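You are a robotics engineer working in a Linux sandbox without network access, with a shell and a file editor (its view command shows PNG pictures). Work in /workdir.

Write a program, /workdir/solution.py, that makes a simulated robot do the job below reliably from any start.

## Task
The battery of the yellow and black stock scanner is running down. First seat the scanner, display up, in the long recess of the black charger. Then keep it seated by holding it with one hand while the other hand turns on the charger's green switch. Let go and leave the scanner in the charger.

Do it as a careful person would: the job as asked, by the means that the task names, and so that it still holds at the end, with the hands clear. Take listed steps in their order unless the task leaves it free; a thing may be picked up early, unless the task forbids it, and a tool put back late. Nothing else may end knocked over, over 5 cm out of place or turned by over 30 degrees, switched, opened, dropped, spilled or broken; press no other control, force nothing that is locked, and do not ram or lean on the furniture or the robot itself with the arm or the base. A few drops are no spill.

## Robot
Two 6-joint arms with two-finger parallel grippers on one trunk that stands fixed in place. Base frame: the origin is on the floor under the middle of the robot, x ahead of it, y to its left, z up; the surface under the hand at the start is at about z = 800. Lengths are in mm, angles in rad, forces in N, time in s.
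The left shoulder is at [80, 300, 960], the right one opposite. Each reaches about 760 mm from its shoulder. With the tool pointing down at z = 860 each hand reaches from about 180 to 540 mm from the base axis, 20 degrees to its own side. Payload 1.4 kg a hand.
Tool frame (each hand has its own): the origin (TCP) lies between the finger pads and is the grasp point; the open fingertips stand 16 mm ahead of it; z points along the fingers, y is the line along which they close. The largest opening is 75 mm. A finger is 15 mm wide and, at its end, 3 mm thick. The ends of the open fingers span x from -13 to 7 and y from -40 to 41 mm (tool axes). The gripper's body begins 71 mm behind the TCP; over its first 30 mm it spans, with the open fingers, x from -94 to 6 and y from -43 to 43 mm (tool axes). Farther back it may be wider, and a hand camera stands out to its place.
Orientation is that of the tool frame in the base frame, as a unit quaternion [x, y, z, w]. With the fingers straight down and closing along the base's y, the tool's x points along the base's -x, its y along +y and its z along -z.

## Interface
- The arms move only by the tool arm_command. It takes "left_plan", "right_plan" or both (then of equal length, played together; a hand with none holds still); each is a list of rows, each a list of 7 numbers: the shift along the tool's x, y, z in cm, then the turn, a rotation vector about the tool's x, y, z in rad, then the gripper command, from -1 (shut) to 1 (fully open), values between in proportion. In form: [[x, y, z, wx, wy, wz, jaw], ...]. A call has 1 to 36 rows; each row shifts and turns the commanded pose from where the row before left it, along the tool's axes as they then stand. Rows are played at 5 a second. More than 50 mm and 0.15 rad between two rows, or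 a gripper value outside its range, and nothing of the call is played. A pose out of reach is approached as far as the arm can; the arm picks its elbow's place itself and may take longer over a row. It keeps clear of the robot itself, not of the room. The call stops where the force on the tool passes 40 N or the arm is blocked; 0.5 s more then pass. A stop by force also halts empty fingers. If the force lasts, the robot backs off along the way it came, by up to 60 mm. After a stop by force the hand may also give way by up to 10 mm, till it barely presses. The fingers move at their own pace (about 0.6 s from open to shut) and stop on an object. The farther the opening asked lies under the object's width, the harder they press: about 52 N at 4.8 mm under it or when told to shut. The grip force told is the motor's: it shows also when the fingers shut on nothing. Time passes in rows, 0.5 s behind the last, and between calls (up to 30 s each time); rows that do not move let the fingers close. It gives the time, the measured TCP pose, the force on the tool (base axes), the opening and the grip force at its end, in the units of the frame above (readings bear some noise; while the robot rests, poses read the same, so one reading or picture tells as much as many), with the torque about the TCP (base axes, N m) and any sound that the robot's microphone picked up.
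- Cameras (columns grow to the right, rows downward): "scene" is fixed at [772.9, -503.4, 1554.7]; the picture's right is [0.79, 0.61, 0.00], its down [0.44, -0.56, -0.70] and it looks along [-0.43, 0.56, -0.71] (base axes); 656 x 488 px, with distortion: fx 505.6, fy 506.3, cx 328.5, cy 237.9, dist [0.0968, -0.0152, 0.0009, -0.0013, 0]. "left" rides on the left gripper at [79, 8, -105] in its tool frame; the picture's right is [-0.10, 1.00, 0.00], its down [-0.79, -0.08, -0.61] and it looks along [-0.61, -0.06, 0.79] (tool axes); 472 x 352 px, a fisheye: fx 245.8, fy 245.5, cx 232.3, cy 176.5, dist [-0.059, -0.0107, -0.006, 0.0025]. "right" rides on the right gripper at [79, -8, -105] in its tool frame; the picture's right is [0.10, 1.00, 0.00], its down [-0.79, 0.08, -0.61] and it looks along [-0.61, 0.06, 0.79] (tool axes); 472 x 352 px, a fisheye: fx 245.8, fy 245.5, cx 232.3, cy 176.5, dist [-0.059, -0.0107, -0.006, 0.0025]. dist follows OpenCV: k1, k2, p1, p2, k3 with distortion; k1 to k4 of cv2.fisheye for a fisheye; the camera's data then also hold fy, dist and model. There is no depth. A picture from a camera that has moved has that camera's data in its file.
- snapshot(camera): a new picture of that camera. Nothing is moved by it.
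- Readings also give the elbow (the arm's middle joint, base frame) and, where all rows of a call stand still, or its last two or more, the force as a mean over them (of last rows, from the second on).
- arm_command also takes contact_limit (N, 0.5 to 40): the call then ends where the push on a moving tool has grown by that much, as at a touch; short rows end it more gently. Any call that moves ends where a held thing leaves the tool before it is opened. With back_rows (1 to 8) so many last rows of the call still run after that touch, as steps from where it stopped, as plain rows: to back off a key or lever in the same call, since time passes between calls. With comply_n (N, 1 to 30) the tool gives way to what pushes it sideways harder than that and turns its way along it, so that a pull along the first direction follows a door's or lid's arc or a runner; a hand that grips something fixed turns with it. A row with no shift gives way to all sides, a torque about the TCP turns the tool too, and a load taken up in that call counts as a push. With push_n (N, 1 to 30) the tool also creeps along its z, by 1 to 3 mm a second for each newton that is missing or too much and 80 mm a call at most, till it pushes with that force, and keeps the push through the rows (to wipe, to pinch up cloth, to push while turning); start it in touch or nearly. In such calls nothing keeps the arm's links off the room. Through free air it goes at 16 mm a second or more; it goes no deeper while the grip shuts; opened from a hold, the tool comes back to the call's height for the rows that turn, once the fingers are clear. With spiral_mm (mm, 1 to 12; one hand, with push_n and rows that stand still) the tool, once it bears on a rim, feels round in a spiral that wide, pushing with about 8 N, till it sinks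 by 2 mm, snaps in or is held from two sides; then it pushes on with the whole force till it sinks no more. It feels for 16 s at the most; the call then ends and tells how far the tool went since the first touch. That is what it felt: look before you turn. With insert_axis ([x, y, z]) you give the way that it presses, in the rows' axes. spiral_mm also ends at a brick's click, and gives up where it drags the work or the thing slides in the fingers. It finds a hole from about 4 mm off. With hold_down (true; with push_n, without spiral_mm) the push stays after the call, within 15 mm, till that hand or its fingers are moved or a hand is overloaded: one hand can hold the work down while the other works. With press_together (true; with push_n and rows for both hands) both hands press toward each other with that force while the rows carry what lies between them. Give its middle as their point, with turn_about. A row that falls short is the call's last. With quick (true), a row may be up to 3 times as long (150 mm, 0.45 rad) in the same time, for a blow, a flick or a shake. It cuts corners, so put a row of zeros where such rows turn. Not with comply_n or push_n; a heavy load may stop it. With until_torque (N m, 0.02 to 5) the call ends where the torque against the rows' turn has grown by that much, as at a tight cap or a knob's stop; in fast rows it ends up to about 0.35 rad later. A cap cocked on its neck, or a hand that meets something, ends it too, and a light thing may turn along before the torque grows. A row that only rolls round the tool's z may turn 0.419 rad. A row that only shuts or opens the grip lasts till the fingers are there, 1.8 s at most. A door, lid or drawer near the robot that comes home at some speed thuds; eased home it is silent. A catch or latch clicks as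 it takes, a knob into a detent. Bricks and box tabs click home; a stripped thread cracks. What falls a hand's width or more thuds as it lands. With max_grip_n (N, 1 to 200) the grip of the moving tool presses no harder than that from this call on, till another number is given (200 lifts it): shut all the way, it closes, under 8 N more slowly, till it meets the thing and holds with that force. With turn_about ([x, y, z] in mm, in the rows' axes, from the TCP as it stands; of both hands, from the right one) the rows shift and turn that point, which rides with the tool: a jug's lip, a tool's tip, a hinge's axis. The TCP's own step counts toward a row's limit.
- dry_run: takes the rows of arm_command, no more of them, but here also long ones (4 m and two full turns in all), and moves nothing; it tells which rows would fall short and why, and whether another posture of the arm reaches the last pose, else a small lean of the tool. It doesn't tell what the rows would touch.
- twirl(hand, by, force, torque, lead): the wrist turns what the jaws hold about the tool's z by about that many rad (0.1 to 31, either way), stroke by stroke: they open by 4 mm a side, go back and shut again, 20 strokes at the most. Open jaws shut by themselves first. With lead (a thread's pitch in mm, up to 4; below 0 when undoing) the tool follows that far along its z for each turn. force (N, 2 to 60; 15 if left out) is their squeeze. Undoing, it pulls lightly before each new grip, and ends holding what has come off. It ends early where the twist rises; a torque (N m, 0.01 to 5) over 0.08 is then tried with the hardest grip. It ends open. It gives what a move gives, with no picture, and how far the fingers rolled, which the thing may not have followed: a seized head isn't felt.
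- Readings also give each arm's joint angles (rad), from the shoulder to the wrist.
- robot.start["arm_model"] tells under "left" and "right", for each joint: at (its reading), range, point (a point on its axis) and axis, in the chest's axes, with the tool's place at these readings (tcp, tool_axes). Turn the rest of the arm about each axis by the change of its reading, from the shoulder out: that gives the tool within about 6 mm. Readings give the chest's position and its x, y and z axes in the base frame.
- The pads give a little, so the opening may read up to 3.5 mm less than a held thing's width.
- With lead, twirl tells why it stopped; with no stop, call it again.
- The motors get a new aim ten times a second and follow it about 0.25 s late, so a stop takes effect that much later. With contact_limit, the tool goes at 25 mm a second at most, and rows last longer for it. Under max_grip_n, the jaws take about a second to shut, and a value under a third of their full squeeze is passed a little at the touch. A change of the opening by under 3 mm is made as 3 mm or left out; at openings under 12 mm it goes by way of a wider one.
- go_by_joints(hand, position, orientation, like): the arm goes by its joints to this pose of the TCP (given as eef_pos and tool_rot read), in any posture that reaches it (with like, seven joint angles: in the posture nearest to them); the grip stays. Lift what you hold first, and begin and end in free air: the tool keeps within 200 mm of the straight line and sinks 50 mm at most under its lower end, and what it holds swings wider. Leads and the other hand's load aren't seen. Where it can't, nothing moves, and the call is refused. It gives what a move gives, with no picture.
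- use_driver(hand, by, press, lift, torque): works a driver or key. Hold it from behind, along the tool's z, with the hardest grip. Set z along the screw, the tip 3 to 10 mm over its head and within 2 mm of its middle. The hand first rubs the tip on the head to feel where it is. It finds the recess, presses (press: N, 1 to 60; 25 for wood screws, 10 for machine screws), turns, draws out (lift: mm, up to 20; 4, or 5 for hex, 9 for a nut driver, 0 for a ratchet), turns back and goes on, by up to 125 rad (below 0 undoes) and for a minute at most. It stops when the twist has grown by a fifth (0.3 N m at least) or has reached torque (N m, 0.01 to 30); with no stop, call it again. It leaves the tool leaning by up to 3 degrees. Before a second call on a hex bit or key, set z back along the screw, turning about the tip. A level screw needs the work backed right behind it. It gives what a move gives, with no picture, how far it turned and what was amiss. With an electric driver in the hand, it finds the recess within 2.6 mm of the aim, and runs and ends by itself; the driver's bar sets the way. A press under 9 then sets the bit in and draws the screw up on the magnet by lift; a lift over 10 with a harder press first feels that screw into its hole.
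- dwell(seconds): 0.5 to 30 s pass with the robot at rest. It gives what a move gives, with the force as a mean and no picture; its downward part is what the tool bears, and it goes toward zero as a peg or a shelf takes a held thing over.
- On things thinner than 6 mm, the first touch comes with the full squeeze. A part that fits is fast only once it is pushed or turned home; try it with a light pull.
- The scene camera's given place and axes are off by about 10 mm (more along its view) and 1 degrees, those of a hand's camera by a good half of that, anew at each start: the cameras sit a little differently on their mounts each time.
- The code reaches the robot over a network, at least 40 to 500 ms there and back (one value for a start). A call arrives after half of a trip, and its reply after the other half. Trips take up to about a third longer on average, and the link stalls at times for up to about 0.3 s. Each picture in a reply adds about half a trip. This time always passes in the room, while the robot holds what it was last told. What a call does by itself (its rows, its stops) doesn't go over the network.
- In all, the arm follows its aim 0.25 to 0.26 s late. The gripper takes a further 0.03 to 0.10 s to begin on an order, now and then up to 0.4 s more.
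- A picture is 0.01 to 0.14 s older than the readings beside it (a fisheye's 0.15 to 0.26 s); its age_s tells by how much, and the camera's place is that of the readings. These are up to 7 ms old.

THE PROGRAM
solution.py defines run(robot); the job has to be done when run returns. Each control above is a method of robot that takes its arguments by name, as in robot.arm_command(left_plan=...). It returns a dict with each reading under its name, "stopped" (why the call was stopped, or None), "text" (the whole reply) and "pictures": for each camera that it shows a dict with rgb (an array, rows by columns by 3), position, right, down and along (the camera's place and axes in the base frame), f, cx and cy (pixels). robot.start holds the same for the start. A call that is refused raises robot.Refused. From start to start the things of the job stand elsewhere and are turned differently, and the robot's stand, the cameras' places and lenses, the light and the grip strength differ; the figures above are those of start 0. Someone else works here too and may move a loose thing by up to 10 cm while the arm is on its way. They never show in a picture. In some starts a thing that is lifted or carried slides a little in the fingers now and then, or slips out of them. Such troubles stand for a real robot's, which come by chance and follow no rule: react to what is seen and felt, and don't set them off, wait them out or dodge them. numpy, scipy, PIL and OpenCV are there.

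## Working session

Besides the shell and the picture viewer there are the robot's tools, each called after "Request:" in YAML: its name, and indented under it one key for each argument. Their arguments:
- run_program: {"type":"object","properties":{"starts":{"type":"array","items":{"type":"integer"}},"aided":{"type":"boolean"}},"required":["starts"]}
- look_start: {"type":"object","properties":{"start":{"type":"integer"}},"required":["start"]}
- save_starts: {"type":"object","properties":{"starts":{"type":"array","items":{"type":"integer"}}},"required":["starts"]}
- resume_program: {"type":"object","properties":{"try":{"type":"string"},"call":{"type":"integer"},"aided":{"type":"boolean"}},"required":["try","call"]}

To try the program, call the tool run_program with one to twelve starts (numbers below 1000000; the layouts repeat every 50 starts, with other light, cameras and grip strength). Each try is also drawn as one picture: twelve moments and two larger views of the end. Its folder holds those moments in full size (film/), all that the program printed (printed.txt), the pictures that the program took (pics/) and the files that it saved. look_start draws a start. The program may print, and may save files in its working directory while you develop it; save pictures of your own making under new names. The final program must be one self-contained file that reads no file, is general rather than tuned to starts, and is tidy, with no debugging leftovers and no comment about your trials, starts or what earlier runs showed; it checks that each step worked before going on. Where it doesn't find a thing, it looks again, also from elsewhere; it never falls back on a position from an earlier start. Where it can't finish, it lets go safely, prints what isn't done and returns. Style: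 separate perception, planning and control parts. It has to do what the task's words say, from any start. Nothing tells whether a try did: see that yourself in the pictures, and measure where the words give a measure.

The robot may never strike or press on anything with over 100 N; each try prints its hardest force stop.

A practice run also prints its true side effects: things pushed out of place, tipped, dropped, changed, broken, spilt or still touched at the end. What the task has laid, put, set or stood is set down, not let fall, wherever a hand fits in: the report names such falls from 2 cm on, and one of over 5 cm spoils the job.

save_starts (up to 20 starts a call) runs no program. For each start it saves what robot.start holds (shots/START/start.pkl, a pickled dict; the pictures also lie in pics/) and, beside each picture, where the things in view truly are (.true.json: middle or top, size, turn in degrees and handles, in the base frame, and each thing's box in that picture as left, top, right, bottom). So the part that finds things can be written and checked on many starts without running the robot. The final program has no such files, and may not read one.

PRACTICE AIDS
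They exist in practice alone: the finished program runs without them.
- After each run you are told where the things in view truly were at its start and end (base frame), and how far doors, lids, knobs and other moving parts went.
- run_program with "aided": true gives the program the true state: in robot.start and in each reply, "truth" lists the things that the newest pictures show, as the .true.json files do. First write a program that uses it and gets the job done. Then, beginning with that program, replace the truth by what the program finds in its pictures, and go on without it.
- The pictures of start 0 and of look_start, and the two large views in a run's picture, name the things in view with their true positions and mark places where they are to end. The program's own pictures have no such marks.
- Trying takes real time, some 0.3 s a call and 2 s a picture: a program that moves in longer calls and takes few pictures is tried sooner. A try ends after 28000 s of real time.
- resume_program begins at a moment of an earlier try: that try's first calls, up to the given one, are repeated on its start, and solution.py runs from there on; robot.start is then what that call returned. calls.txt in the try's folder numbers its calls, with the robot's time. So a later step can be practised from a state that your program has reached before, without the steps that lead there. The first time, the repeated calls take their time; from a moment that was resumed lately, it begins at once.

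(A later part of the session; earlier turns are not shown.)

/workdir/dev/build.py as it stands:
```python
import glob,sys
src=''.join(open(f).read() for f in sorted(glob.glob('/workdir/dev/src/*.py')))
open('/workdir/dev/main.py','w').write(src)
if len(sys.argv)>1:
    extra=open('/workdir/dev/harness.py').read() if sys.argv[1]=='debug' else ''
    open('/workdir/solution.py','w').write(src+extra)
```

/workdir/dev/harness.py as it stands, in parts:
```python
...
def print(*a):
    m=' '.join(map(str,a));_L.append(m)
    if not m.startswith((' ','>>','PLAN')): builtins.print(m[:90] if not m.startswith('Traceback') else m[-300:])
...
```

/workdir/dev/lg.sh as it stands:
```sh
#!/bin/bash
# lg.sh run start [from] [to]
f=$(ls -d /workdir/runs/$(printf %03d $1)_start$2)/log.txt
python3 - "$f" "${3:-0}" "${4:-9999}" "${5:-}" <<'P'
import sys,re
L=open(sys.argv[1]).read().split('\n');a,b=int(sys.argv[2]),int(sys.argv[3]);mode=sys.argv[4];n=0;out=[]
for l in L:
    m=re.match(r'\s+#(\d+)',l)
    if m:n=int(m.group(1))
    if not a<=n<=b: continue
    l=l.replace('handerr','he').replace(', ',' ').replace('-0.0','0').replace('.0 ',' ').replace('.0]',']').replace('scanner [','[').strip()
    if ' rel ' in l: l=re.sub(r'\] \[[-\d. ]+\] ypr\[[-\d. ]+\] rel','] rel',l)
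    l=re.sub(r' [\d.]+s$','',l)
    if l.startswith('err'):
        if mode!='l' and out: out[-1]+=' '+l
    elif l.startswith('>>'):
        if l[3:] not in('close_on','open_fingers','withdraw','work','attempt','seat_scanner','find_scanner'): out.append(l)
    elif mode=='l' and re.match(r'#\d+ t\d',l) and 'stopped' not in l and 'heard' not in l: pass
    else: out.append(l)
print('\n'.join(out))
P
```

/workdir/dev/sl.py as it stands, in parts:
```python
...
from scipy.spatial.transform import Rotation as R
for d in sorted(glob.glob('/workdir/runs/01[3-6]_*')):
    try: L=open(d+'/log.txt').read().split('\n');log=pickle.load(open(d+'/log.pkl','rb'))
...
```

```bash
cd /workdir/dev; for s in 228 213; do ./lg.sh 17 $s | grep -v "look left charger" | cut -c1-165 | grep -B2 -A9 TROUBLE | grep -v '^>> \(watch\|let_go\)'; echo ======; done; sed -i "s/01\[3-6\]_/017_/" sl.py; python3 sl.py
```

```text
#43 t89 left 11r  pos[377 -9.8 869.4] F[0.6 -3.2 -3.7] op35.7 g58 q3 1.955 err [-1.4 0.2 -0.7 0 0.4 -0.1]
#45 look right [207/0.83 52/0.88 85/0.99] rel [-214.8 -0.3 42.3] ypr[0.3 -0.3 0.3] ERR [-0.9 1.6 -0.7] tilt1 he[-11.1 -9.2 2.1 1.1 0.3 -2.2]
TROUBLE ('INJECTED',)
>> lower
#46 t94 left 15r  pos[376.2 -10 829.1] F[-0.6 -0.5 0.1] op35.7 g58.6 q3 2.021 err [-0.8 -0.2 1.8 -0.1 -0.3 -0.1]
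#47 t96 left 4r  pos[374.2 -9.3 825.9] F[-0.1 -1.4 1.4] op35.7 g58.1 q3 2.021 err [-2 0.7 -3.1 0.3 0.7 -0.3]
#48 t97 left 3r  pos[374.4 -9.4 825.9] F[0.1 -0.3 1.2] op48.6 g0.1 q3 2.023
#49 t100 left 12r  pos[374.8 -7.8 900] F[-1 -0.8 -1.9] op48.6 g0.1 q3 1.892 err [0.4 1.6 -0.9 0.4 0.3 0]
#50 look left [84/0.88 31/0.86 116/0.74] rel [-214.8 -0.6 0] ypr[-1 0 0] ERR [1.2 0.4 0] tilt0 he[-3.5 -2.5 -6.1 3.1 4.5 -3]
PLAN grip [-45 0 21] ypr[0 -44 0] open 64 place []
--
#69 t129 left 3r  pos[593.9 -4.2 873.5] F[-7 4.9 -1.9] op35.7 g58.1 q3 0.983 err [0 0.5 -0.1 0 -0.2 0]
#71 look right [139/0.86 11/0.85 64/0.89] rel [0.1 1.1 45.6] ypr[-0.3 0.2 -0.1] ERR [0.2 0.2 -0.4] tilt0 he[-11.9 -8.5 2.3 0.9 0.2 -2.3]
TROUBLE ('INJECTED',)
>> lower
#72 t133 left 9r  pos[593.9 -4.1 853.7] F[1.3 -0.9 0.2] op35.7 g58.5 q3 1.011 err [0 0.1 1 0.3 0.5 0.1]
#73 t134 left 4r  pos[593.8 -4.4 853] F[-1.4 0 0.7] op35.7 g58.4 q3 1.012 err [-0.1 -0.3 -0.7 -0.1 0.2 0]
#74 t135 left 3r  pos[593.8 -4.3 852.9] F[-1.1 -0.2 0.5] op48.6 g0 q3 1.012
#75 t138 left 12r  pos[567.8 -3.2 924.4] F[0.1 0.3 -2.2] op48.6 g0.1 q3 0.993 err [-0.3 1.1 -2.6 0.2 0.4 -0.2]
#76 look left [171/0.83 0/0.00 74/0.79] rel [1.1 1.6 24.7] ypr[-0.1 -0.8 -0.2] ERR [1.9 0.6 -0.3] tilt0 he[-3.4 -2.7 -9.4 3.1 3.6 -2.6]
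PLAN grip [-45 0 21] ypr[0 -44 0] open 47 place []
======
#57 t100 left 12r  pos[384.1 -91 868.7] F[2.1 -5.3 -2.5] op35.6 g53.9 q3 1.569 err [0.8 -0.3 2.3 -0.4 -0.2 0.3]
#59 look right [196/0.79 34/0.87 91/0.93] rel [-214 0.3 50.9] ypr[0.1 2 -0.1] ERR [-0.4 0.3 -0.1] tilt2 he[3.7 -0.4 2 -1 -1.6 1.7]
TROUBLE ('INJECTED',)
>> lower
#60 t105 left 18r  pos[384 -91.7 819.5] F[-0.2 -0.8 0.2] op35.6 g53.8 q3 1.635 err [-0.1 -0.7 3.4 0 0 -0.3]
#61 t106 left 4r  pos[383.9 -91.6 818.4] F[-2.6 2.9 1.4] op35.6 g54.3 q3 1.641 err [-0.1 0.1 -1.1 -0.1 -0.2 -0.1]
#62 t108 left 3r  pos[384 -91.4 818.2] F[-0.4 0.1 0.8] op48.6 g0 q3 1.642
#63 t111 left 12r  pos[383.5 -90.8 889.7] F[0.6 0.2 -2.7] op48.6 g0 q3 1.539 err [-0.5 0.6 -3.5 0.1 0.2 0.1]
#64 t112 right 6r  pos[551.5 -259.7 968.7] F[-3.2 0.9 -0.2] op75 g0 q3 0.721 err [-0.6 -0.2 -0.1 0.2 -0.1 0.1]
#65 look left [78/0.88 32/0.82 86/0.65] [79/0.88 32/0.82 47/0.35] [79/0.87 32/0.82 32/0.23] [68/0.78 32/0.82 11/0.08] rel [-211.5 0 0] ypr[-0.8 0 0] ERR [0.5 0 0] ti
--
#87 t142 left 3r  pos[544.8 -92.8 860.5] F[-5.2 5.9 -2.3] op35.6 g54 q3 0.845 err [-0.8 0.8 0.2 0.1 -0.1 0.2]
#89 look right [149/0.81 0/0.00 88/0.91] rel [-50.7 0.7 45.5] ypr[0.2 0 0.4] ERR [0.3 -0.4 0.5] tilt0 he[3.6 0.9 1.9 -0.9 -1.9 1.4]
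TROUBLE ('INJECTED',)
>> lower
#90 t145 left 5r  pos[544.7 -92.6 852.9] F[-1.9 0.4 -0.3] op35.6 g53.9 q3 0.869 err [-0.1 0.2 0.6 0 0 0]
#91 t146 left 4r  pos[543.7 -93.3 851.9] F[2.9 -2.5 3] op35.6 g53.6 q3 0.873 err [-1 -0.7 -1 0 0.2 -0.3]
#92 t148 left 3r  pos[543.7 -93.1 851.7] F[1 -1.3 1.4] op48.6 g0.1 q3 0.873
#93 t151 left 12r  pos[514.4 -93.8 925.3] F[2.1 -0.2 -1] op48.6 g0.1 q3 0.86 err [0.6 -0.3 -0.5 -0.1 -0.1 0]
#94 t153 right 7r  pos[527.8 -260.2 964.9] F[5.6 -2.3 1.3] op75 g0 q3 1.122 err [0.5 0.6 -2.3 0.2 0.3 0.2]
#95 look left [104/0.73 0/0.00 50/0.58] [104/0.73 0/0.00 50/0.58] rel [-50.5 0.3 33.5] ypr[0.4 5.3 0.2] ERR [1.1 -0.7 0.5] tilt6 he[0 -8 4.4 2 -1.4 -1.3]
--
#109 t174 left 4r  pos[542.6 -95.9 873.9] F[0.2 -1.6 2.1] op35.1 g53.8 q3 0.974 err [2.2 -1.4 6.3 -0.6 -0.7 0.1]
#111 look right [128/0.70 7/0.88 75/0.86] rel [-54.3 0.1 33.7] ypr[0.4 5.5 -0.1] ERR [0.4 1.1 -0.4] tilt6 he[1.6 -0.2 1.7 -1 -1.9 1.4]
TROUBLE ('the scanner has slid too far in the fingers',)
>> lower
#112 t176 left 3r  pos[543 -96.1 873.5] F[-5.1 7 0.9] op35.1 g54.5 q3 0.97 err [0.4 -0.2 0.4 0.1 0 -0.1]
#113 t178 left 3r  pos[542 -97.3 873.5] F[-3.3 5.4 1.1] op35.1 g54.2 q3 0.967 err [-1 -1.2 0 0.1 -0.1 -0.1]
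#114 t179 left 3r  pos[541.7 -97.8 870.9] F[-4.4 6.4 1.2] op48.2 g0.1 q3 0.967
#115 t182 left 13r  pos[509.8 -98 940.9] F[0.7 0.8 -2.3] op48.2 g0 q3 0.951 err [-0.6 -0.2 -4 0.1 0.2 -0.3]
#116 look left [81/0.82 0/0.00 53/0.60] [81/0.82 0/0.00 53/0.60] [81/0.69 0/0.00 23/0.37] [74/0.73 0/0.00 35/0.40] rel [-56.8 -0.6 34.5] ypr[0.2 5.2 -0.7] ERR [-3.2 
PLAN grip [-62 0 21] ypr[0 -62 0] open 64 place []
--
#129 t203 left 4r  pos[544.8 -97.7 872.7] F[-4.1 4.2 0.5] op35.1 g53.8 q3 0.885 err [3.3 -1.9 6.5 -0.7 -1 0.3]
#131 look right [118/0.66 8/0.89 66/0.81] rel [-53.6 -3.3 33.6] ypr[1.7 6 -0.1] ERR [0.2 -0.2 -0.5] tilt6 he[2 0.2 1.2 -1.1 -1.9 1.2]
TROUBLE ('the scanner has slid too far in the fingers',)
>> lower
#132 t205 left 3r  pos[544.7 -97.9 872.7] F[-1.6 0.1 1.4] op35.1 g54 q3 0.887 err [-0.1 -0.2 1.2 -0.1 0 -0.1]
#133 t206 left 3r  pos[543.7 -99.4 872.4] F[-0.2 0.8 2.5] op35.1 g53.6 q3 0.89 err [-1 -1.5 -0.3 0.1 -0.1 -0.1]
#134 t208 left 3r  pos[543.9 -99.2 872.3] F[-0.9 -1 1.2] op48.2 g0.1 q3 0.89
#135 t211 left 13r  pos[511.5 -100.7 943.3] F[1.8 -0.7 -1.7] op48.2 g0.1 q3 0.866 err [-0.8 -0.2 -3.1 0 0.1 -0.1]
#136 look left [73/0.75 0/0.00 54/0.61] [73/0.76 0/0.00 54/0.61] [73/0.74 0/0.00 53/0.62] [68/0.69 0/0.00 29/0.33] [62/0.59 0/0.00 26/0.30] rel [-47.2 -3 32.1] ypr[1
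PLAN grip [-62 0 21] ypr[0 -62 0] open 64 place []
--
#158 t237 left 4r  pos[590.6 -97.2 861.3] F[-7.1 6.6 -1] op35.7 g54.2 q3 0.761 err [2 -0.8 1.2 -0.4 -0.5 -0.5]
#160 look right [138/0.77 8/1.00 65/0.86] rel [2 -2 45.9] ypr[-0.7 -0.5 -0.3] ERR [-0.2 -0.9 0.9] tilt1 he[2 -0.5 1.5 -0.9 -1.8 1.2]
TROUBLE ('INJECTED',)
>> lower
#161 t240 left 9r  pos[590.3 -98 840] F[-0.3 -0.1 0.1] op35.7 g54.4 q3 0.782 err [-0.3 -0.8 -0.9 0.2 0.1 0.1]
#162 t242 left 4r  pos[589.8 -97.9 839.5] F[4 -4.6 1.7] op35.7 g54.2 q3 0.789 err [-0.5 0.1 -0.5 0.2 -0.2 0]
#163 t243 left 3r  pos[590 -97.5 839.2] F[-0.8 0.6 0.5] op48.7 g0 q3 0.785
#164 t246 left 13r  pos[555.8 -97.9 910.3] F[5 -4.1 -0.6] op48.7 g0.1 q3 0.915 err [-1.1 -0.6 -2.8 -0.1 0.2 -0.4]
#165 look left [141/0.77 0/0.00 45/0.52] [141/0.77 0/0.00 45/0.52] [149/0.67 0/0.00 7/0.11] [118/0.73 0/0.00 40/0.36] rel [4.5 -0.6 25] ypr[-0.1 -0.5 -0.4] ERR [1.4 
PLAN grip [-62 0 21] ypr[0 -62 0] open 54 place []
======
017_start213 6,2,-0 | 1,0,-0 -0,-4,-2 | 2,1,-1 2,1,-0 2,-1,0 2,-1,0 | 6,18,-1 | 5,18,-2 | 2,2,-1 1,-2,-1 2,-1,-0 2,-0,-0
017_start228 1,0,0 | 1,2,-0 3,4,-2 | 1,2,-1 2,2,-1 4,4,-1 4,3,-1
```

```bash
cd /workdir/dev; ./lg.sh 17 213 96 156 | grep -v "look left charger" | cut -c1-190 | sed 's/\(\[[0-9/. ]*\] \)\{2,\}rel/... rel/' | grep -v '^>> \(watch\|let_go\)' | grep -v "^#11[2-5]\|^#13[2-5]"
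```

```text
#96 t156 left 3r  pos[514.3 -94.1 925.8] F[0.2 -0.5 -1.3] op63.6 g0.1 q3 0.859
#97 t157 left 4r  pos[507.1 -94.5 917.8] F[5.3 -6.4 0.4] op63.6 g0.1 q3 1.023 err [-1.2 -0.3 -2.8 0 0.4 -0.1]
#98 look left ... rel [-49.6 0.1 33.6] ypr[1.6 6.3 0.5] ERR [2.4 -1 0.5] tilt6 he[0.1 -8.1 4.7 2 -1.2 -1]
#99 t159 left 4r  pos[510.9 -95.6 921.6] F[-4.3 5.7 -0.3] op63.6 g0 q3 0.946 err [0.8 0.6 -0.1 0 -0.2 0]
#100 look left ... rel [-50.7 0.6 33.4] ypr[0.5 6.1 0.2] ERR [1.2 -0.5 0.3] tilt6 he[-0.2 -9.8 5.4 1.9 -1.4 -1.4]
#101 t162 left 7r  pos[520.1 -91.2 888.3] F[1 -2 1.6] op63.6 g0 q3 1.021 err [-1.9 1.4 -3.4 0.5 0.2 0.3]
#102 t163 left 3r  pos[521.2 -92 890.5] F[-4.7 4.1 -1] op63.6 g0.1 q3 1.011 err [-0.8 0.6 -1.2 0.6 0.1 0.1]
#103 look left [126/0.75 0/0.00 67/0.71] rel [-48.7 0.4 33.6] ypr[0.3 5.2 -0.1] ERR [3 -0.6 0.5] tilt6 he[-0.9 -10.1 5.3 2.1 -1.5 -1.5]
#104 t166 left 8r  pos[539.6 -93.8 855.6] F[-4.4 4.5 1.7] op63.6 g0.1 q3 1 err [0.5 -1.4 0.1 0 0.3 -0.2]
#105 t168 left 3r  pos[540.4 -94.5 856.1] F[0.8 -2.2 1.7] op35.7 g54.1 q3 1.004
>> lift
#106 t170 left 7r  pos[546.7 -97 874.6] F[5.2 -5.2 0.6] op35.1 g53.6 q3 0.948 err [6.3 -2.5 6.8 -0.6 -1.3 0.4]
#107 t171 left 4r  pos[542.9 -95.6 875.1] F[3.8 -5.4 0] op35.1 g53.9 q3 0.977 err [2.5 -1.1 7.5 -0.7 -1 0.1]
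#108 t173 left 5r  pos[542.1 -96.2 874.8] F[-4.2 5 -0.4] op35.1 g54 q3 0.969 err [1.7 -1.7 7.2 -0.6 -0.6 0.1]
#109 t174 left 4r  pos[542.6 -95.9 873.9] F[0.2 -1.6 2.1] op35.1 g53.8 q3 0.974 err [2.2 -1.4 6.3 -0.6 -0.7 0.1]
#111 look right [128/0.70 7/0.88 75/0.86] rel [-54.3 0.1 33.7] ypr[0.4 5.5 -0.1] ERR [0.4 1.1 -0.4] tilt6 he[1.6 -0.2 1.7 -1 -1.9 1.4]
TROUBLE ('the scanner has slid too far in the fingers',)
>> lower
#116 look left ... rel [-56.8 -0.6 34.5] ypr[0.2 5.2 -0.7] ERR [-3.2 0.6 0.4] tilt6 he[-1 -8.2
PLAN grip [-62 0 21] ypr[0 -62 0] open 64 place []
>> grasp
#117 t185 left 3r  pos[508.9 -97.7 944.9] F[-0.1 1.1 -2] op64.3 g0 q3 0.948
#118 t187 left 4r  pos[502.1 -93.6 918.6] F[4.4 -5.2 -0.3] op64.3 g0.1 q3 1.091 err [-0.7 1.2 -2.1 0.3 0 -0.2]
#119 look left ... rel [-53.7 -1 33.7] ypr[1 6 0.4] ERR [0.2 -0.1 -0.4] tilt6 he[-0.2 -8 5.1 2 -1.2 -1]
#120 t189 left 5r  pos[505.3 -96.7 919.1] F[-4 6.2 -1.6] op64.3 g0 q3 1.007 err [-0.5 0 -2.2 -0.1 -0.1 0]
#121 look left [112/0.75 0/0.00 51/0.70] rel [-51.3 -1.1 33.5] ypr[1 6.5 0.4] ERR [2.7 -0.2 -0.6] tilt6 he[-0.1 -9.7 5.5 1.9 -1.4 -1.4]
#122 t192 left 7r  pos[520.4 -96.8 891.8] F[-5.5 5.6 -0.1] op64.3 g0 q3 0.963 err [-1.1 -1.7 -0.6 -0.2 0.1 -0.1]
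#123 look left [132/0.81 0/0.00 67/0.71] rel [-50 -1.3 33.7] ypr[1.7 5.3 0.2] ERR [3.7 -0.3 -0.4] tilt6 he[-0.7 -10.5 5 2.1 -1.5 -1.6]
#124 t194 left 9r  pos[538.9 -94.3 855.6] F[-4 3.1 0.9] op64.3 g0 q3 0.942 err [0.9 0.9 -0.2 -0.1 0.4 0.1]
#125 t196 left 3r  pos[541.5 -95.8 854.7] F[-3.2 3.4 0.1] op35.7 g54.3 q3 0.927
>> lift
#126 t199 left 7r  pos[542.2 -95 875] F[-4.7 4.8 -2.9] op35.1 g54.4 q3 0.902 err [0.7 0.8 9 -0.3 -0.6 0.3]
#127 t200 left 5r  pos[542.5 -96.9 874.1] F[-4.9 5.5 -0.7] op35.1 g54 q3 0.897 err [1 -1.1 8 -0.6 -0.8 0.1]
#128 t202 left 4r  pos[544.7 -97.4 873.1] F[-5.5 6.7 -1.2] op35.1 g53.7 q3 0.881 err [3.2 -1.6 6.9 -0.6 -0.9 0.4]
#129 t203 left 4r  pos[544.8 -97.7 872.7] F[-4.1 4.2 0.5] op35.1 g53.8 q3 0.885 err [3.3 -1.9 6.5 -0.7 -1 0.3]
#131 look right [118/0.66 8/0.89 66/0.81] rel [-53.6 -3.3 33.6] ypr[1.7 6 -0.1] ERR [0.2 -0.2 -0.5] tilt6 he[2 0.2 1.2 -1.1 -1.9 1.2]
TROUBLE ('the scanner has slid too far in the fingers',)
>> lower
#136 look left ... rel [-47.2 -3 32.1] ypr[1.9 4.8 0.2] ERR [6.3 -0.1
PLAN grip [-62 0 21] ypr[0 -62 0] open 64 place []
>> grasp
#137 t214 left 3r  pos[511.4 -100.7 944.8] F[1.9 -1.7 -2.1] op64.1 g0 q3 0.864
#138 t216 left 4r  pos[511.8 -100.6 917.8] F[-5.6 7 -0.1] op64.1 g0.1 q3 0.937 err [-1.2 -0.8 -1 -0.1 0.1 0.1]
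#139 look left ... rel [-49.6 -3.2 33.9] ypr[1.5 6.8 0] ERR [4.6 -0.1 0.7] tilt6 he[-0.6 -10 7.6 2 -1.8 -1.5]
#140 t218 left 4r  pos[511.2 -98.1 915.6] F[-3.7 6.3 -1.4] op64.1 g0 q3 0.876 err [-1 0 -3.9 0.6 0 0]
#141 look left ... rel [-51.2 -2.9 33.6] ypr[0.8 6.4 0] ERR [2.8 0.1 0.5] tilt6 he[-0.6 -11 4.9 1.9 -1.5 -1.6]
#142 t220 left 6r  pos[522.4 -94.1 890.8] F[-2.4 2.5 2.2] op64.1 g0 q3 0.948 err [-0.3 1.5 -1.9 0.3 0.6 0]
#143 look left [126/0.78 0/0.00 67/0.71] rel [-50.8 -3.3 33.9] ypr[1.7 5.2 0.4] ERR [2.9 -0.3 0.9] tilt6 he[-0.8 -10.2 5.4 2 -1.7 -1.7]
#144 t223 left 8r  pos[536.8 -98.8 853.7] F[-4 5 0.6] op64.1 g0.1 q3 0.932 err [-0.3 -1.2 -1.9 -0.3 0.4 -0.5]
#145 t224 left 3r  pos[538.3 -99.4 856] F[-4.7 5.6 -0.2] op64.1 g0 q3 0.925 err [1.2 -1.8 0.3 -0.2 -0.4 0]
#146 t225 left 3r  pos[538.5 -97.8 855.9] F[0.6 -0.2 0] op64.1 g0.1 q3 0.927 err [1.4 -0.2 0.2 -0.1 -0.3 0.1]
#147 t227 left 3r  pos[537.3 -96.6 855] F[-2.4 2.8 -0.1] op35.7 g54.2 q3 0.927
>> lift
#148 t229 left 7r  pos[538.5 -95.3 864] F[1.3 -1.4 -4.8] op35.7 g54.5 q3 0.911 err [1.2 1.3 -2.1 0 0 0.1]
#150 look right [127/0.69 1/1.00 83/0.92] rel [-52 0.7 40.7] ypr[1.9 6.1 0.7] ERR [0.9 0.5 -0.4] tilt6 he[3.4 0.3 1.6 -1.2 -1.7 1.5]
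>> insert
>> hover
#151 t232 left 7r  pos[589.1 -90.2 866.5] F[-3.6 1.8 -0.2] op35.7 g54 q3 0.82 err [1.6 3.1 3 0.3 -0.1 0.3]
#152 t233 left 3r  pos[588.1 -91.4 860.7] F[-3.5 4.2 0.1] op35.7 g53.4 q3 0.82 err [0.6 1.9 -2.8 0.5 0.2 0.3]
#154 look right [145/0.76 7/1.00 65/0.87] rel [0.2 5.1 46] ypr[1 0.2 0.8] ERR [1.3 0.8 0] tilt0 he[3.9 0 1.2 -1 -1.6 1.5]
#155 t235 left 3r  pos[589.1 -96.5 860.5] F[1.3 -1.5 -2.4] op35.7 g54.1 q3 0.84 err [1.3 -1.3 0.8 -0.2 -0.4 -0.2]
```

```bash
cd /workdir/dev; python3 build.py debug; python3 -m pyflakes main.py 2>&1 | head; awk 'length>120{print FILENAME": "FNR": "length}' main.py; python3 - <<'E'
import ast,re
s=open('/workdir/dev/main.py').read();t=ast.parse(s)
names=set()
for n in ast.walk(t):
    if isinstance(n,(ast.FunctionDef,ast.ClassDef)): names.add(n.name)
    elif isinstance(n,ast.Name) and isinstance(n.ctx,ast.Store): names.add(n.id)
    elif isinstance(n,ast.alias): names.add(n.asname or n.name)
    elif isinstance(n,ast.Attribute) and isinstance(n.ctx,ast.Store): names.add(n.attr)
    elif isinstance(n,ast.arg): names.add(n.arg)
print([n for n in names if len(re.findall(r'\b'+n+r'\b',s))<2]);print(len(s.split('\n')))
E
```

```text
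python3.13: No module named pyflakes
['run']
1338
```

Request:
run_program:
  starts: [229,231,232,233,236,239,240,241,242,243]

```text
start 229: the program ran to its end; ended at 116 s after 73 calls; force stops 0; side effects: none; picture: runs/018_start229/film.png
truly, at the start (base frame, mm): stock scanner middle [380.0, 163.0, 818.0], turned -58.0 degrees; scanner cradle top [638.0, 0.0, 825.0], turned -90.0 degrees; scanner charger power switch middle [577.0, -55.0, 839.0], turned to -0.0 degrees (shut 0.0, open 56.0); stock scanner scan button middle [367.0, 155.0, 836.0], slid to -0.0 (shut 0.0, open 4.0); infrared thermometer middle [557.0, -214.0, 818.0], turned 90.0 degrees; thickness gauge zero button middle [451.0, 356.0, 988.0], slid to -0.0 (shut 0.0, open 4.0); thickness gauge lifting knob middle [445.0, 420.0, 908.0], slid to -0.0 (shut 0.0, open 18.0); infrared thermometer measure button middle [572.0, -214.0, 836.0], slid to -0.0 (shut 0.0, open 4.0); marker filter middle [280.0, 586.0, 850.0], turned 90.0 degrees; mixing bench third drawer middle [375.0, -67.0, 691.0], slid to 0.0 (shut 0.0, open 330.0)
truly, at the end (base frame, mm): stock scanner middle [637.0, 0.0, 843.0], turned -89.0 degrees; scanner cradle top [638.0, 0.0, 825.0], turned -90.0 degrees; scanner charger power switch middle [593.0, -55.0, 839.0], turned to 56.0 degrees (shut 0.0, open 56.0); infrared thermometer measure button middle [572.0, -214.0, 836.0], slid to -0.0 (shut 0.0, open 4.0); infrared thermometer middle [557.0, -214.0, 818.0], turned 90.0 degrees; stock scanner scan button middle [623.0, -1.0, 861.0], slid to -0.0 (shut 0.0, open 4.0); thickness gauge lifting knob middle [445.0, 420.0, 908.0], slid to -0.0 (shut 0.0, open 18.0)
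truly, parts that move: scanner charger power switch turns from 0 (shut) to 56 (open) degrees: -0 at the start, -0 to 56 on the way, 56 at the end; stock scanner scan button slides from 0 (shut) to 4 (open) mm: -0 at the start, -0 to -0 on the way, -0 at the end; thickness gauge zero button slides from 0 (shut) to 4 (open) mm: -0 at the start, -0 to -0 on the way, -0 at the end; thickness gauge lifting knob slides from 0 (shut) to 18 (open) mm: -0 at the start, -0 to -0 on the way, -0 at the end; infrared thermometer measure button slides from 0 (shut) to 4 (open) mm: -0 at the start, -0 to -0 on the way, -0 at the end; mixing bench third drawer slides from 0 (shut) to 330 (open) mm: 0 at the start, 0 to 0 on the way, 0 at the end; thickness gauge power switch turns from 0 (shut) to 56 (open) degrees: -0 at the start, -0 to -0 on the way, -0 at the end
Done: the scanner is seated and the charger is on.

start 231: the program ran to its end; ended at 168 s after 91 calls; force stops 0; side effects: none; picture: runs/018_start231/film.png
truly, at the start (base frame, mm): stock scanner middle [370.0, -1.0, 818.0], turned -34.0 degrees; scanner cradle top [638.0, 0.0, 825.0], turned -90.0 degrees; scanner charger power switch middle [577.0, -55.0, 839.0], turned to -0.0 degrees (shut 0.0, open 56.0); infrared thermometer measure button middle [439.0, -370.0, 836.0], slid to -0.0 (shut 0.0, open 4.0); infrared thermometer middle [424.0, -370.0, 818.0], turned 90.0 degrees; thickness gauge lifting knob middle [445.0, 420.0, 908.0], slid to -0.0 (shut 0.0, open 18.0); thickness gauge zero button middle [451.0, 356.0, 988.0], slid to -0.0 (shut 0.0, open 4.0); thickness gauge power switch middle [497.0, 340.0, 844.0], turned to -0.0 degrees (shut 0.0, open 56.0); marker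 filter middle [280.0, 586.0, 850.0], turned 90.0 degrees; stock scanner scan button middle [362.0, -13.0, 836.0], slid to -0.0 (shut 0.0, open 4.0); mixing bench third drawer middle [375.0, -67.0, 691.0], slid to 0.0 (shut 0.0, open 330.0); marker filter middle [280.0, 629.0, 850.0], turned 90.0 degrees
truly, at the end (base frame, mm): stock scanner middle [637.0, 1.0, 843.0], turned -89.0 degrees; scanner cradle top [638.0, 0.0, 825.0], turned -90.0 degrees; scanner charger power switch middle [593.0, -55.0, 839.0], turned to 56.0 degrees (shut 0.0, open 56.0); stock scanner scan button middle [623.0, 1.0, 861.0], slid to -0.0 (shut 0.0, open 4.0); thickness gauge zero button middle [451.0, 356.0, 988.0], slid to -0.0 (shut 0.0, open 4.0); infrared thermometer middle [424.0, -370.0, 818.0], turned 90.0 degrees; thickness gauge power switch middle [497.0, 340.0, 844.0], turned to -0.0 degrees (shut 0.0, open 56.0); thickness gauge lifting knob middle [445.0, 420.0, 908.0], slid to -0.0 (shut 0.0, open 18.0)
truly, parts that move: scanner charger power switch turns from 0 (shut) to 56 (open) degrees: -0 at the start, -0 to 56 on the way, 56 at the end; infrared thermometer measure button slides from 0 (shut) to 4 (open) mm: -0 at the start, -0 to -0 on the way, -0 at the end; thickness gauge lifting knob slides from 0 (shut) to 18 (open) mm: -0 at the start, -0 to -0 on the way, -0 at the end; thickness gauge zero button slides from 0 (shut) to 4 (open) mm: -0 at the start, -0 to -0 on the way, -0 at the end; thickness gauge power switch turns from 0 (shut) to 56 (open) degrees: -0 at the start, -0 to -0 on the way, -0 at the end; stock scanner scan button slides from 0 (shut) to 4 (open) mm: -0 at the start, -0 to -0 on the way, -0 at the end; mixing bench third drawer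 slides from 0 (shut) to 330 (open) mm: 0 at the start, 0 to 0 on the way, 0 at the end
Done: the scanner is seated and the charger is on.

start 232: the program ran to its end; ended at 129 s after 71 calls; force stops 0; side effects: none; picture: runs/018_start232/film.png
truly, at the start (base frame, mm): stock scanner middle [460.0, 90.0, 818.0], turned -135.0 degrees; scanner cradle top [688.0, 0.0, 825.0], turned -90.0 degrees; scanner charger power switch middle [627.0, -55.0, 839.0], turned to -0.0 degrees (shut 0.0, open 56.0); thickness gauge zero button middle [501.0, 356.0, 988.0], slid to -0.0 (shut 0.0, open 4.0); thickness gauge lifting knob middle [495.0, 420.0, 908.0], slid to -0.0 (shut 0.0, open 18.0); thickness gauge power switch middle [547.0, 340.0, 844.0], turned to -0.0 degrees (shut 0.0, open 56.0); stock scanner scan button middle [449.0, 101.0, 836.0], slid to -0.0 (shut 0.0, open 4.0); infrared thermometer middle [607.0, -252.0, 818.0], turned 90.0 degrees; infrared thermometer measure button middle [622.0, -252.0, 836.0], slid to -0.0 (shut 0.0, open 4.0); marker filter middle [330.0, 586.0, 850.0], turned 90.0 degrees; mixing bench third drawer middle [425.0, -67.0, 691.0], slid to 0.0 (shut 0.0, open 330.0); marker filter middle [330.0, 629.0, 850.0], turned 90.0 degrees
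truly, at the end (base frame, mm): stock scanner middle [688.0, 1.0, 843.0], turned -90.0 degrees; scanner cradle top [688.0, 0.0, 825.0], turned -90.0 degrees; scanner charger power switch middle [643.0, -55.0, 839.0], turned to 56.0 degrees (shut 0.0, open 56.0); infrared thermometer measure button middle [622.0, -252.0, 836.0], slid to -0.0 (shut 0.0, open 4.0); infrared thermometer middle [607.0, -252.0, 818.0], turned 90.0 degrees; stock scanner scan button middle [673.0, 1.0, 861.0], slid to -0.0 (shut 0.0, open 4.0); thickness gauge zero button middle [501.0, 356.0, 988.0], slid to -0.0 (shut 0.0, open 4.0); mixing bench third drawer middle [425.0, -67.0, 691.0], slid to 0.0 (shut 0.0, open 330.0); thickness gauge power switch middle [547.0, 340.0, 844.0], turned to -0.0 degrees (shut 0.0, open 56.0); thickness gauge lifting knob middle [495.0, 420.0, 908.0], slid to -0.0 (shut 0.0, open 18.0)
truly, parts that move: scanner charger power switch turns from 0 (shut) to 56 (open) degrees: -0 at the start, -0 to 56 on the way, 56 at the end; thickness gauge zero button slides from 0 (shut) to 4 (open) mm: -0 at the start, -0 to -0 on the way, -0 at the end; thickness gauge lifting knob slides from 0 (shut) to 18 (open) mm: -0 at the start, -0 to -0 on the way, -0 at the end; thickness gauge power switch turns from 0 (shut) to 56 (open) degrees: -0 at the start, -0 to -0 on the way, -0 at the end; stock scanner scan button slides from 0 (shut) to 4 (open) mm: -0 at the start, -0 to -0 on the way, -0 at the end; infrared thermometer measure button slides from 0 (shut) to 4 (open) mm: -0 at the start, -0 to -0 on the way, -0 at the end; mixing bench third drawer slides from 0 (shut) to 330 (open) mm: 0 at the start, 0 to 0 on the way, 0 at the end
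Done: the scanner is seated and the charger is on.

start 233: the program ran to its end; ended at 162 s after 87 calls; force stops 0; side effects: none; picture: runs/018_start233/film.png
truly, at the start (base frame, mm): stock scanner middle [402.0, 33.0, 818.0], turned 101.0 degrees; scanner cradle top [638.0, -50.0, 825.0], turned -90.0 degrees; scanner charger power switch middle [577.0, -105.0, 839.0], turned to -0.0 degrees (shut 0.0, open 56.0); thickness gauge lifting knob middle [445.0, 370.0, 908.0], slid to -0.0 (shut 0.0, open 18.0); thickness gauge power switch middle [497.0, 290.0, 844.0], turned to -0.0 degrees (shut 0.0, open 56.0); marker filter middle [280.0, 536.0, 850.0], turned 90.0 degrees; mixing bench third drawer middle [375.0, -117.0, 691.0], slid to 0.0 (shut 0.0, open 330.0); infrared thermometer middle [652.0, -420.0, 818.0], turned 90.0 degrees; marker filter middle [280.0, 579.0, 850.0], turned 90.0 degrees; stock scanner scan button middle [417.0, 36.0, 836.0], slid to -0.0 (shut 0.0, open 4.0); infrared thermometer measure button middle [667.0, -420.0, 836.0], slid to -0.0 (shut 0.0, open 4.0)
truly, at the end (base frame, mm): stock scanner middle [638.0, -50.0, 843.0], turned -90.0 degrees; scanner cradle top [638.0, -50.0, 825.0], turned -90.0 degrees; scanner charger power switch middle [593.0, -105.0, 839.0], turned to 56.0 degrees (shut 0.0, open 56.0); stock scanner scan button middle [624.0, -50.0, 861.0], slid to -0.0 (shut 0.0, open 4.0); infrared thermometer middle [652.0, -420.0, 818.0], turned 90.0 degrees; infrared thermometer measure button middle [667.0, -420.0, 836.0], slid to -0.0 (shut 0.0, open 4.0); thickness gauge lifting knob middle [445.0, 370.0, 908.0], slid to -0.0 (shut 0.0, open 18.0); marker filter middle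 [280.0, 536.0, 850.0], turned 90.0 degrees
truly, parts that move: scanner charger power switch turns from 0 (shut) to 56 (open) degrees: -0 at the start, -0 to 56 on the way, 56 at the end; thickness gauge lifting knob slides from 0 (shut) to 18 (open) mm: -0 at the start, -0 to -0 on the way, -0 at the end; thickness gauge power switch turns from 0 (shut) to 56 (open) degrees: -0 at the start, -0 to -0 on the way, -0 at the end; mixing bench third drawer slides from 0 (shut) to 330 (open) mm: 0 at the start, 0 to 0 on the way, 0 at the end; stock scanner scan button slides from 0 (shut) to 4 (open) mm: -0 at the start, -0 to -0 on the way, -0 at the end; infrared thermometer measure button slides from 0 (shut) to 4 (open) mm: -0 at the start, -0 to -0 on the way, -0 at the end; thickness gauge zero button slides from 0 (shut) to 4 (open) mm: -0 at the start, -0 to -0 on the way, -0 at the end
Done: the scanner is seated and the charger is on.

start 236: the program ran to its end; ended at 140 s after 85 calls; force stops 0; side effects: none; picture: runs/018_start236/film.png
truly, at the start (base frame, mm): stock scanner middle [437.0, 191.0, 818.0], turned -162.0 degrees; scanner cradle top [688.0, 50.0, 825.0], turned -90.0 degrees; scanner charger power switch middle [627.0, -5.0, 839.0], turned to -0.0 degrees (shut 0.0, open 56.0); stock scanner scan button middle [432.0, 205.0, 836.0], slid to -0.0 (shut 0.0, open 4.0); thickness gauge power switch middle [547.0, 390.0, 844.0], turned to -0.0 degrees (shut 0.0, open 56.0); thickness gauge zero button middle [501.0, 406.0, 988.0], slid to -0.0 (shut 0.0, open 4.0); thickness gauge lifting knob middle [495.0, 470.0, 908.0], slid to -0.0 (shut 0.0, open 18.0); infrared thermometer middle [607.0, -210.0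, 818.0], turned 90.0 degrees; infrared thermometer measure button middle [622.0, -210.0, 836.0], slid to -0.0 (shut 0.0, open 4.0); marker filter middle [330.0, 636.0, 850.0], turned 90.0 degrees; marker filter middle [330.0, 679.0, 850.0], turned 90.0 degrees; marker filter middle [330.0, 722.0, 850.0], turned 90.0 degrees
truly, at the end (base frame, mm): stock scanner middle [688.0, 51.0, 843.0], turned -90.0 degrees; scanner cradle top [688.0, 50.0, 825.0], turned -90.0 degrees; scanner charger power switch middle [642.0, -5.0, 839.0], turned to 55.9 degrees (shut 0.0, open 56.0); infrared thermometer measure button middle [622.0, -210.0, 836.0], slid to -0.0 (shut 0.0, open 4.0); infrared thermometer middle [607.0, -210.0, 818.0], turned 90.0 degrees; stock scanner scan button middle [673.0, 51.0, 861.0], slid to -0.0 (shut 0.0, open 4.0); thickness gauge zero button middle [501.0, 406.0, 988.0], slid to -0.0 (shut 0.0, open 4.0); thickness gauge lifting knob middle [495.0, 470.0, 908.0], slid to -0.0 (shut 0.0, open 18.0)
truly, parts that move: scanner charger power switch turns from 0 (shut) to 56 (open) degrees: -0 at the start, -0 to 55.9 on the way, 55.9 at the end; stock scanner scan button slides from 0 (shut) to 4 (open) mm: -0 at the start, -0 to -0 on the way, -0 at the end; thickness gauge power switch turns from 0 (shut) to 56 (open) degrees: -0 at the start, -0 to -0 on the way, -0 at the end; thickness gauge zero button slides from 0 (shut) to 4 (open) mm: -0 at the start, -0 to -0 on the way, -0 at the end; thickness gauge lifting knob slides from 0 (shut) to 18 (open) mm: -0 at the start, -0 to -0 on the way, -0 at the end; infrared thermometer measure button slides from 0 (shut) to 4 (open) mm: -0 at the start, -0 to -0 on the way, -0 at the end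; mixing bench third drawer slides from 0 (shut) to 330 (open) mm: 0 at the start, 0 to 0 on the way, 0 at the end
TROUBLE ('the left hand was stopped: stopped in row 20 (left hand): the held thing left th
Done: the scanner is seated and the charger is on.

start 239: the program ran to its end; ended at 137 s after 75 calls; force stops 0; side effects: none; picture: runs/018_start239/film.png
truly, at the start (base frame, mm): stock scanner middle [380.0, 107.0, 818.0], turned 155.0 degrees; scanner cradle top [638.0, 50.0, 825.0], turned -90.0 degrees; scanner charger power switch middle [577.0, -5.0, 839.0], turned to -0.0 degrees (shut 0.0, open 56.0); infrared thermometer middle [484.0, -320.0, 818.0], turned 90.0 degrees; infrared thermometer measure button middle [499.0, -320.0, 836.0], slid to -0.0 (shut 0.0, open 4.0); thickness gauge power switch middle [497.0, 390.0, 844.0], turned to -0.0 degrees (shut 0.0, open 56.0); thickness gauge zero button middle [451.0, 406.0, 988.0], slid to -0.0 (shut 0.0, open 4.0); thickness gauge lifting knob middle [445.0, 470.0, 908.0], slid to -0.0 (shut 0.0, open 18.0); stock scanner scan button middle [386.0, 120.0, 836.0], slid to -0.0 (shut 0.0, open 4.0); mixing bench third drawer middle [375.0, -17.0, 691.0], slid to 0.0 (shut 0.0, open 330.0)
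truly, at the end (base frame, mm): stock scanner middle [634.0, 52.0, 843.0], turned -90.0 degrees; scanner cradle top [638.0, 50.0, 825.0], turned -90.0 degrees; scanner charger power switch middle [593.0, -5.0, 839.0], turned to 56.0 degrees (shut 0.0, open 56.0); stock scanner scan button middle [619.0, 52.0, 861.0], slid to -0.0 (shut 0.0, open 4.0); infrared thermometer measure button middle [499.0, -320.0, 836.0], slid to -0.0 (shut 0.0, open 4.0); infrared thermometer middle [484.0, -320.0, 818.0], turned 90.0 degrees; mixing bench third drawer middle [375.0, -17.0, 691.0], slid to 0.0 (shut 0.0, open 330.0); thickness gauge power switch middle [497.0, 390.0, 844.0], turned to -0.0 degrees (shut 0.0, open 56.0); thickness gauge lifting knob middle [445.0, 470.0, 908.0], slid to -0.0 (shut 0.0, open 18.0)
truly, parts that move: scanner charger power switch turns from 0 (shut) to 56 (open) degrees: -0 at the start, -0 to 56 on the way, 56 at the end; infrared thermometer measure button slides from 0 (shut) to 4 (open) mm: -0 at the start, -0 to -0 on the way, -0 at the end; thickness gauge power switch turns from 0 (shut) to 56 (open) degrees: -0 at the start, -0 to -0 on the way, -0 at the end; thickness gauge zero button slides from 0 (shut) to 4 (open) mm: -0 at the start, -0 to -0 on the way, -0 at the end; thickness gauge lifting knob slides from 0 (shut) to 18 (open) mm: -0 at the start, -0 to -0 on the way, -0 at the end; stock scanner scan button slides from 0 (shut) to 4 (open) mm: -0 at the start, -0 to -0 on the way, -0 at the end; mixing bench third drawer slides from 0 (shut) to 330 (open) mm: 0 at the start, 0 to 0 on the way, 0 at the end
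Done: the scanner is seated and the charger is on.

start 240: the program ran to its end; ended at 178 s after 94 calls; force stops 0; side effects: none; picture: runs/018_start240/film.png
truly, at the start (base frame, mm): stock scanner middle [344.0, 149.0, 818.0], turned 52.0 degrees; scanner cradle top [638.0, -50.0, 825.0], turned -90.0 degrees; scanner charger power switch middle [577.0, -105.0, 839.0], turned to -0.0 degrees (shut 0.0, open 56.0); thickness gauge lifting knob middle [445.0, 370.0, 908.0], slid to -0.0 (shut 0.0, open 18.0); infrared thermometer middle [557.0, -312.0, 818.0], turned 90.0 degrees; stock scanner scan button middle [355.0, 141.0, 836.0], slid to -0.0 (shut 0.0, open 4.0); thickness gauge zero button middle [451.0, 306.0, 988.0], slid to -0.0 (shut 0.0, open 4.0); infrared thermometer measure button middle [572.0, -312.0, 836.0], slid to -0.0 (shut 0.0, open 4.0); thickness gauge power switch middle [497.0, 290.0, 844.0], turned to -0.0 degrees (shut 0.0, open 56.0); marker filter middle [280.0, 536.0, 850.0], turned 90.0 degrees; mixing bench third drawer middle [375.0, -117.0, 691.0], slid to 0.0 (shut 0.0, open 330.0); marker filter middle [280.0, 579.0, 850.0], turned 90.0 degrees
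truly, at the end (base frame, mm): stock scanner middle [639.0, -49.0, 843.0], turned -89.0 degrees; scanner cradle top [638.0, -50.0, 825.0], turned -90.0 degrees; scanner charger power switch middle [593.0, -105.0, 839.0], turned to 56.0 degrees (shut 0.0, open 56.0); infrared thermometer measure button middle [572.0, -312.0, 836.0], slid to -0.0 (shut 0.0, open 4.0); infrared thermometer middle [557.0, -312.0, 818.0], turned 90.0 degrees; stock scanner scan button middle [624.0, -50.0, 861.0], slid to -0.0 (shut 0.0, open 4.0); thickness gauge zero button middle [451.0, 306.0, 988.0], slid to -0.0 (shut 0.0, open 4.0); thickness gauge lifting knob middle [445.0, 370.0, 908.0], slid to -0.0 (shut 0.0, open 18.0); thickness gauge power switch middle [497.0, 290.0, 844.0], turned to -0.0 degrees (shut 0.0, open 56.0); marker filter middle [280.0, 536.0, 850.0], turned 90.0 degrees
truly, parts that move: scanner charger power switch turns from 0 (shut) to 56 (open) degrees: -0 at the start, -0 to 56 on the way, 56 at the end; thickness gauge lifting knob slides from 0 (shut) to 18 (open) mm: -0 at the start, -0 to -0 on the way, -0 at the end; stock scanner scan button slides from 0 (shut) to 4 (open) mm: -0 at the start, -0 to -0 on the way, -0 at the end; thickness gauge zero button slides from 0 (shut) to 4 (open) mm: -0 at the start, -0 to -0 on the way, -0 at the end; infrared thermometer measure button slides from 0 (shut) to 4 (open) mm: -0 at the start, -0 to -0 on the way, -0 at the end; thickness gauge power switch turns from 0 (shut) to 56 (open) degrees: -0 at the start, -0 to -0 on the way, -0 at the end; mixing bench third drawer slides from 0 (shut) to 330 (open) mm: 0 at the start, 0 to 0 on the way, 0 at the end
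Done: the scanner is seated and the charger is on.

start 241: the program ran to its end; ended at 164 s after 89 calls; force stops 0; side effects: none; picture: runs/018_start241/film.png
truly, at the start (base frame, mm): stock scanner middle [369.0, 67.0, 818.0], turned 141.0 degrees; scanner cradle top [688.0, 50.0, 825.0], turned -90.0 degrees; scanner charger power switch middle [627.0, -5.0, 839.0], turned to -0.0 degrees (shut 0.0, open 56.0); thickness gauge zero button middle [501.0, 406.0, 988.0], slid to -0.0 (shut 0.0, open 4.0); thickness gauge lifting knob middle [495.0, 470.0, 908.0], slid to -0.0 (shut 0.0, open 18.0); infrared thermometer middle [607.0, -384.0, 818.0], turned 90.0 degrees; stock scanner scan button middle [378.0, 78.0, 836.0], slid to -0.0 (shut 0.0, open 4.0); infrared thermometer measure button middle [622.0, -384.0, 836.0], slid to -0.0 (shut 0.0, open 4.0); mixing bench third drawer middle [425.0, -17.0, 691.0], slid to 0.0 (shut 0.0, open 330.0)
truly, at the end (base frame, mm): stock scanner middle [688.0, 50.0, 843.0], turned -90.0 degrees; scanner cradle top [688.0, 50.0, 825.0], turned -90.0 degrees; scanner charger power switch middle [643.0, -5.0, 839.0], turned to 56.0 degrees (shut 0.0, open 56.0); stock scanner scan button middle [674.0, 51.0, 861.0], slid to -0.0 (shut 0.0, open 4.0); infrared thermometer measure button middle [622.0, -384.0, 836.0], slid to -0.0 (shut 0.0, open 4.0); infrared thermometer middle [607.0, -384.0, 818.0], turned 90.0 degrees; thickness gauge zero button middle [501.0, 406.0, 988.0], slid to -0.0 (shut 0.0, open 4.0); mixing bench third drawer middle [425.0, -17.0, 691.0], slid to 0.0 (shut 0.0, open 330.0); thickness gauge lifting knob middle [495.0, 470.0, 908.0], slid to -0.0 (shut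 0.0, open 18.0)
truly, parts that move: scanner charger power switch turns from 0 (shut) to 56 (open) degrees: -0 at the start, -0 to 56 on the way, 56 at the end; thickness gauge zero button slides from 0 (shut) to 4 (open) mm: -0 at the start, -0 to -0 on the way, -0 at the end; thickness gauge lifting knob slides from 0 (shut) to 18 (open) mm: -0 at the start, -0 to -0 on the way, -0 at the end; stock scanner scan button slides from 0 (shut) to 4 (open) mm: -0 at the start, -0 to -0 on the way, -0 at the end; infrared thermometer measure button slides from 0 (shut) to 4 (open) mm: -0 at the start, -0 to -0 on the way, -0 at the end; mixing bench third drawer slides from 0 (shut) to 330 (open) mm: 0 at the start, 0 to 0 on the way, 0 at the end; thickness gauge power switch turns from 0 (shut) to 56 (open) degrees: -0 at the start, -0 to -0 on the way, -0 at the end
Done: the scanner is seated and the charger is on.

start 242: the program ran to its end; ended at 167 s after 90 calls; force stops 0; side effects: none; picture: runs/018_start242/film.png
truly, at the start (base frame, mm): stock scanner middle [426.0, 196.0, 818.0], turned 172.0 degrees; scanner cradle top [638.0, 0.0, 825.0], turned -90.0 degrees; scanner charger power switch middle [577.0, -55.0, 839.0], turned to -0.0 degrees (shut 0.0, open 56.0); stock scanner scan button middle [428.0, 211.0, 836.0], slid to -0.0 (shut 0.0, open 4.0); thickness gauge lifting knob middle [445.0, 420.0, 908.0], slid to -0.0 (shut 0.0, open 18.0); thickness gauge zero button middle [451.0, 356.0, 988.0], slid to -0.0 (shut 0.0, open 4.0); thickness gauge power switch middle [497.0, 340.0, 844.0], turned to -0.0 degrees (shut 0.0, open 56.0); infrared thermometer middle [557.0, -175.0, 818.0], turned 90.0 degrees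; infrared thermometer measure button middle [572.0, -175.0, 836.0], slid to -0.0 (shut 0.0, open 4.0); marker filter middle [280.0, 586.0, 850.0], turned 90.0 degrees; mixing bench third drawer middle [375.0, -67.0, 691.0], slid to 0.0 (shut 0.0, open 330.0); marker filter middle [280.0, 629.0, 850.0], turned 90.0 degrees; marker filter middle [280.0, 672.0, 850.0], turned 90.0 degrees
truly, at the end (base frame, mm): stock scanner middle [637.0, 1.0, 843.0], turned -89.0 degrees; scanner cradle top [638.0, 0.0, 825.0], turned -90.0 degrees; scanner charger power switch middle [593.0, -55.0, 839.0], turned to 56.0 degrees (shut 0.0, open 56.0); infrared thermometer measure button middle [572.0, -175.0, 836.0], slid to -0.0 (shut 0.0, open 4.0); infrared thermometer middle [557.0, -175.0, 818.0], turned 90.0 degrees; stock scanner scan button middle [622.0, 0.0, 861.0], slid to -0.0 (shut 0.0, open 4.0); thickness gauge lifting knob middle [445.0, 420.0, 908.0], slid to -0.0 (shut 0.0, open 18.0); mixing bench third drawer middle [375.0, -67.0, 691.0], slid to 0.0 (shut 0.0, open 330.0)
truly, parts that move: scanner charger power switch turns from 0 (shut) to 56 (open) degrees: -0 at the start, -0 to 56 on the way, 56 at the end; stock scanner scan button slides from 0 (shut) to 4 (open) mm: -0 at the start, -0 to -0 on the way, -0 at the end; thickness gauge lifting knob slides from 0 (shut) to 18 (open) mm: -0 at the start, -0 to -0 on the way, -0 at the end; thickness gauge zero button slides from 0 (shut) to 4 (open) mm: -0 at the start, -0 to -0 on the way, -0 at the end; thickness gauge power switch turns from 0 (shut) to 56 (open) degrees: -0 at the start, -0 to -0 on the way, -0 at the end; infrared thermometer measure button slides from 0 (shut) to 4 (open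) mm: -0 at the start, -0 to -0 on the way, -0 at the end; mixing bench third drawer slides from 0 (shut) to 330 (open) mm: 0 at the start, 0 to 0 on the way, 0 at the end
Done: the scanner is seated and the charger is on.

start 243: the program ran to its end; ended at 169 s after 90 calls; force stops 0; side effects: none; picture: runs/018_start243/film.png
truly, at the start (base frame, mm): stock scanner middle [425.0, 95.0, 818.0], turned 127.0 degrees; scanner cradle top [638.0, 50.0, 825.0], turned -90.0 degrees; scanner charger power switch middle [577.0, -5.0, 839.0], turned to -0.0 degrees (shut 0.0, open 56.0); thickness gauge power switch middle [497.0, 390.0, 844.0], turned to -0.0 degrees (shut 0.0, open 56.0); thickness gauge zero button middle [451.0, 406.0, 988.0], slid to -0.0 (shut 0.0, open 4.0); infrared thermometer middle [557.0, -227.0, 818.0], turned 90.0 degrees; thickness gauge lifting knob middle [445.0, 470.0, 908.0], slid to -0.0 (shut 0.0, open 18.0); infrared thermometer measure button middle [572.0, -227.0, 836.0], slid to -0.0 (shut 0.0, open 4.0); stock scanner scan button middle [437.0, 103.0, 836.0], slid to -0.0 (shut 0.0, open 4.0)
truly, at the end (base frame, mm): stock scanner middle [638.0, 50.0, 843.0], turned -90.0 degrees; scanner cradle top [638.0, 50.0, 825.0], turned -90.0 degrees; scanner charger power switch middle [593.0, -5.0, 839.0], turned to 56.0 degrees (shut 0.0, open 56.0); infrared thermometer measure button middle [572.0, -227.0, 836.0], slid to -0.0 (shut 0.0, open 4.0); infrared thermometer middle [557.0, -227.0, 818.0], turned 90.0 degrees; stock scanner scan button middle [624.0, 49.0, 861.0], slid to -0.0 (shut 0.0, open 4.0); thickness gauge zero button middle [451.0, 406.0, 988.0], slid to -0.0 (shut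 0.0, open 4.0); thickness gauge power switch middle [497.0, 390.0, 844.0], turned to -0.0 degrees (shut 0.0, open 56.0); thickness gauge lifting knob middle [445.0, 470.0, 908.0], slid to -0.0 (shut 0.0, open 18.0)
truly, parts that move: scanner charger power switch turns from 0 (shut) to 56 (open) degrees: -0 at the start, -0 to 56 on the way, 56 at the end; thickness gauge power switch turns from 0 (shut) to 56 (open) degrees: -0 at the start, -0 to -0 on the way, -0 at the end; thickness gauge zero button slides from 0 (shut) to 4 (open) mm: -0 at the start, -0 to -0 on the way, -0 at the end; thickness gauge lifting knob slides from 0 (shut) to 18 (open) mm: -0 at the start, -0 to -0 on the way, -0 at the end; infrared thermometer measure button slides from 0 (shut) to 4 (open) mm: -0 at the start, -0 to -0 on the way, -0 at the end; stock scanner scan button slides from 0 (shut) to 4 (open) mm: -0 at the start, -0 to -0 on the way, -0 at the end; mixing bench third drawer slides from 0 (shut) to 330 (open) mm: 0 at the start, 0 to 0 on the way, 0 at the end
TROUBLE ('the scanner has moved',)
Done: the scanner is seated and the charger is on.
```

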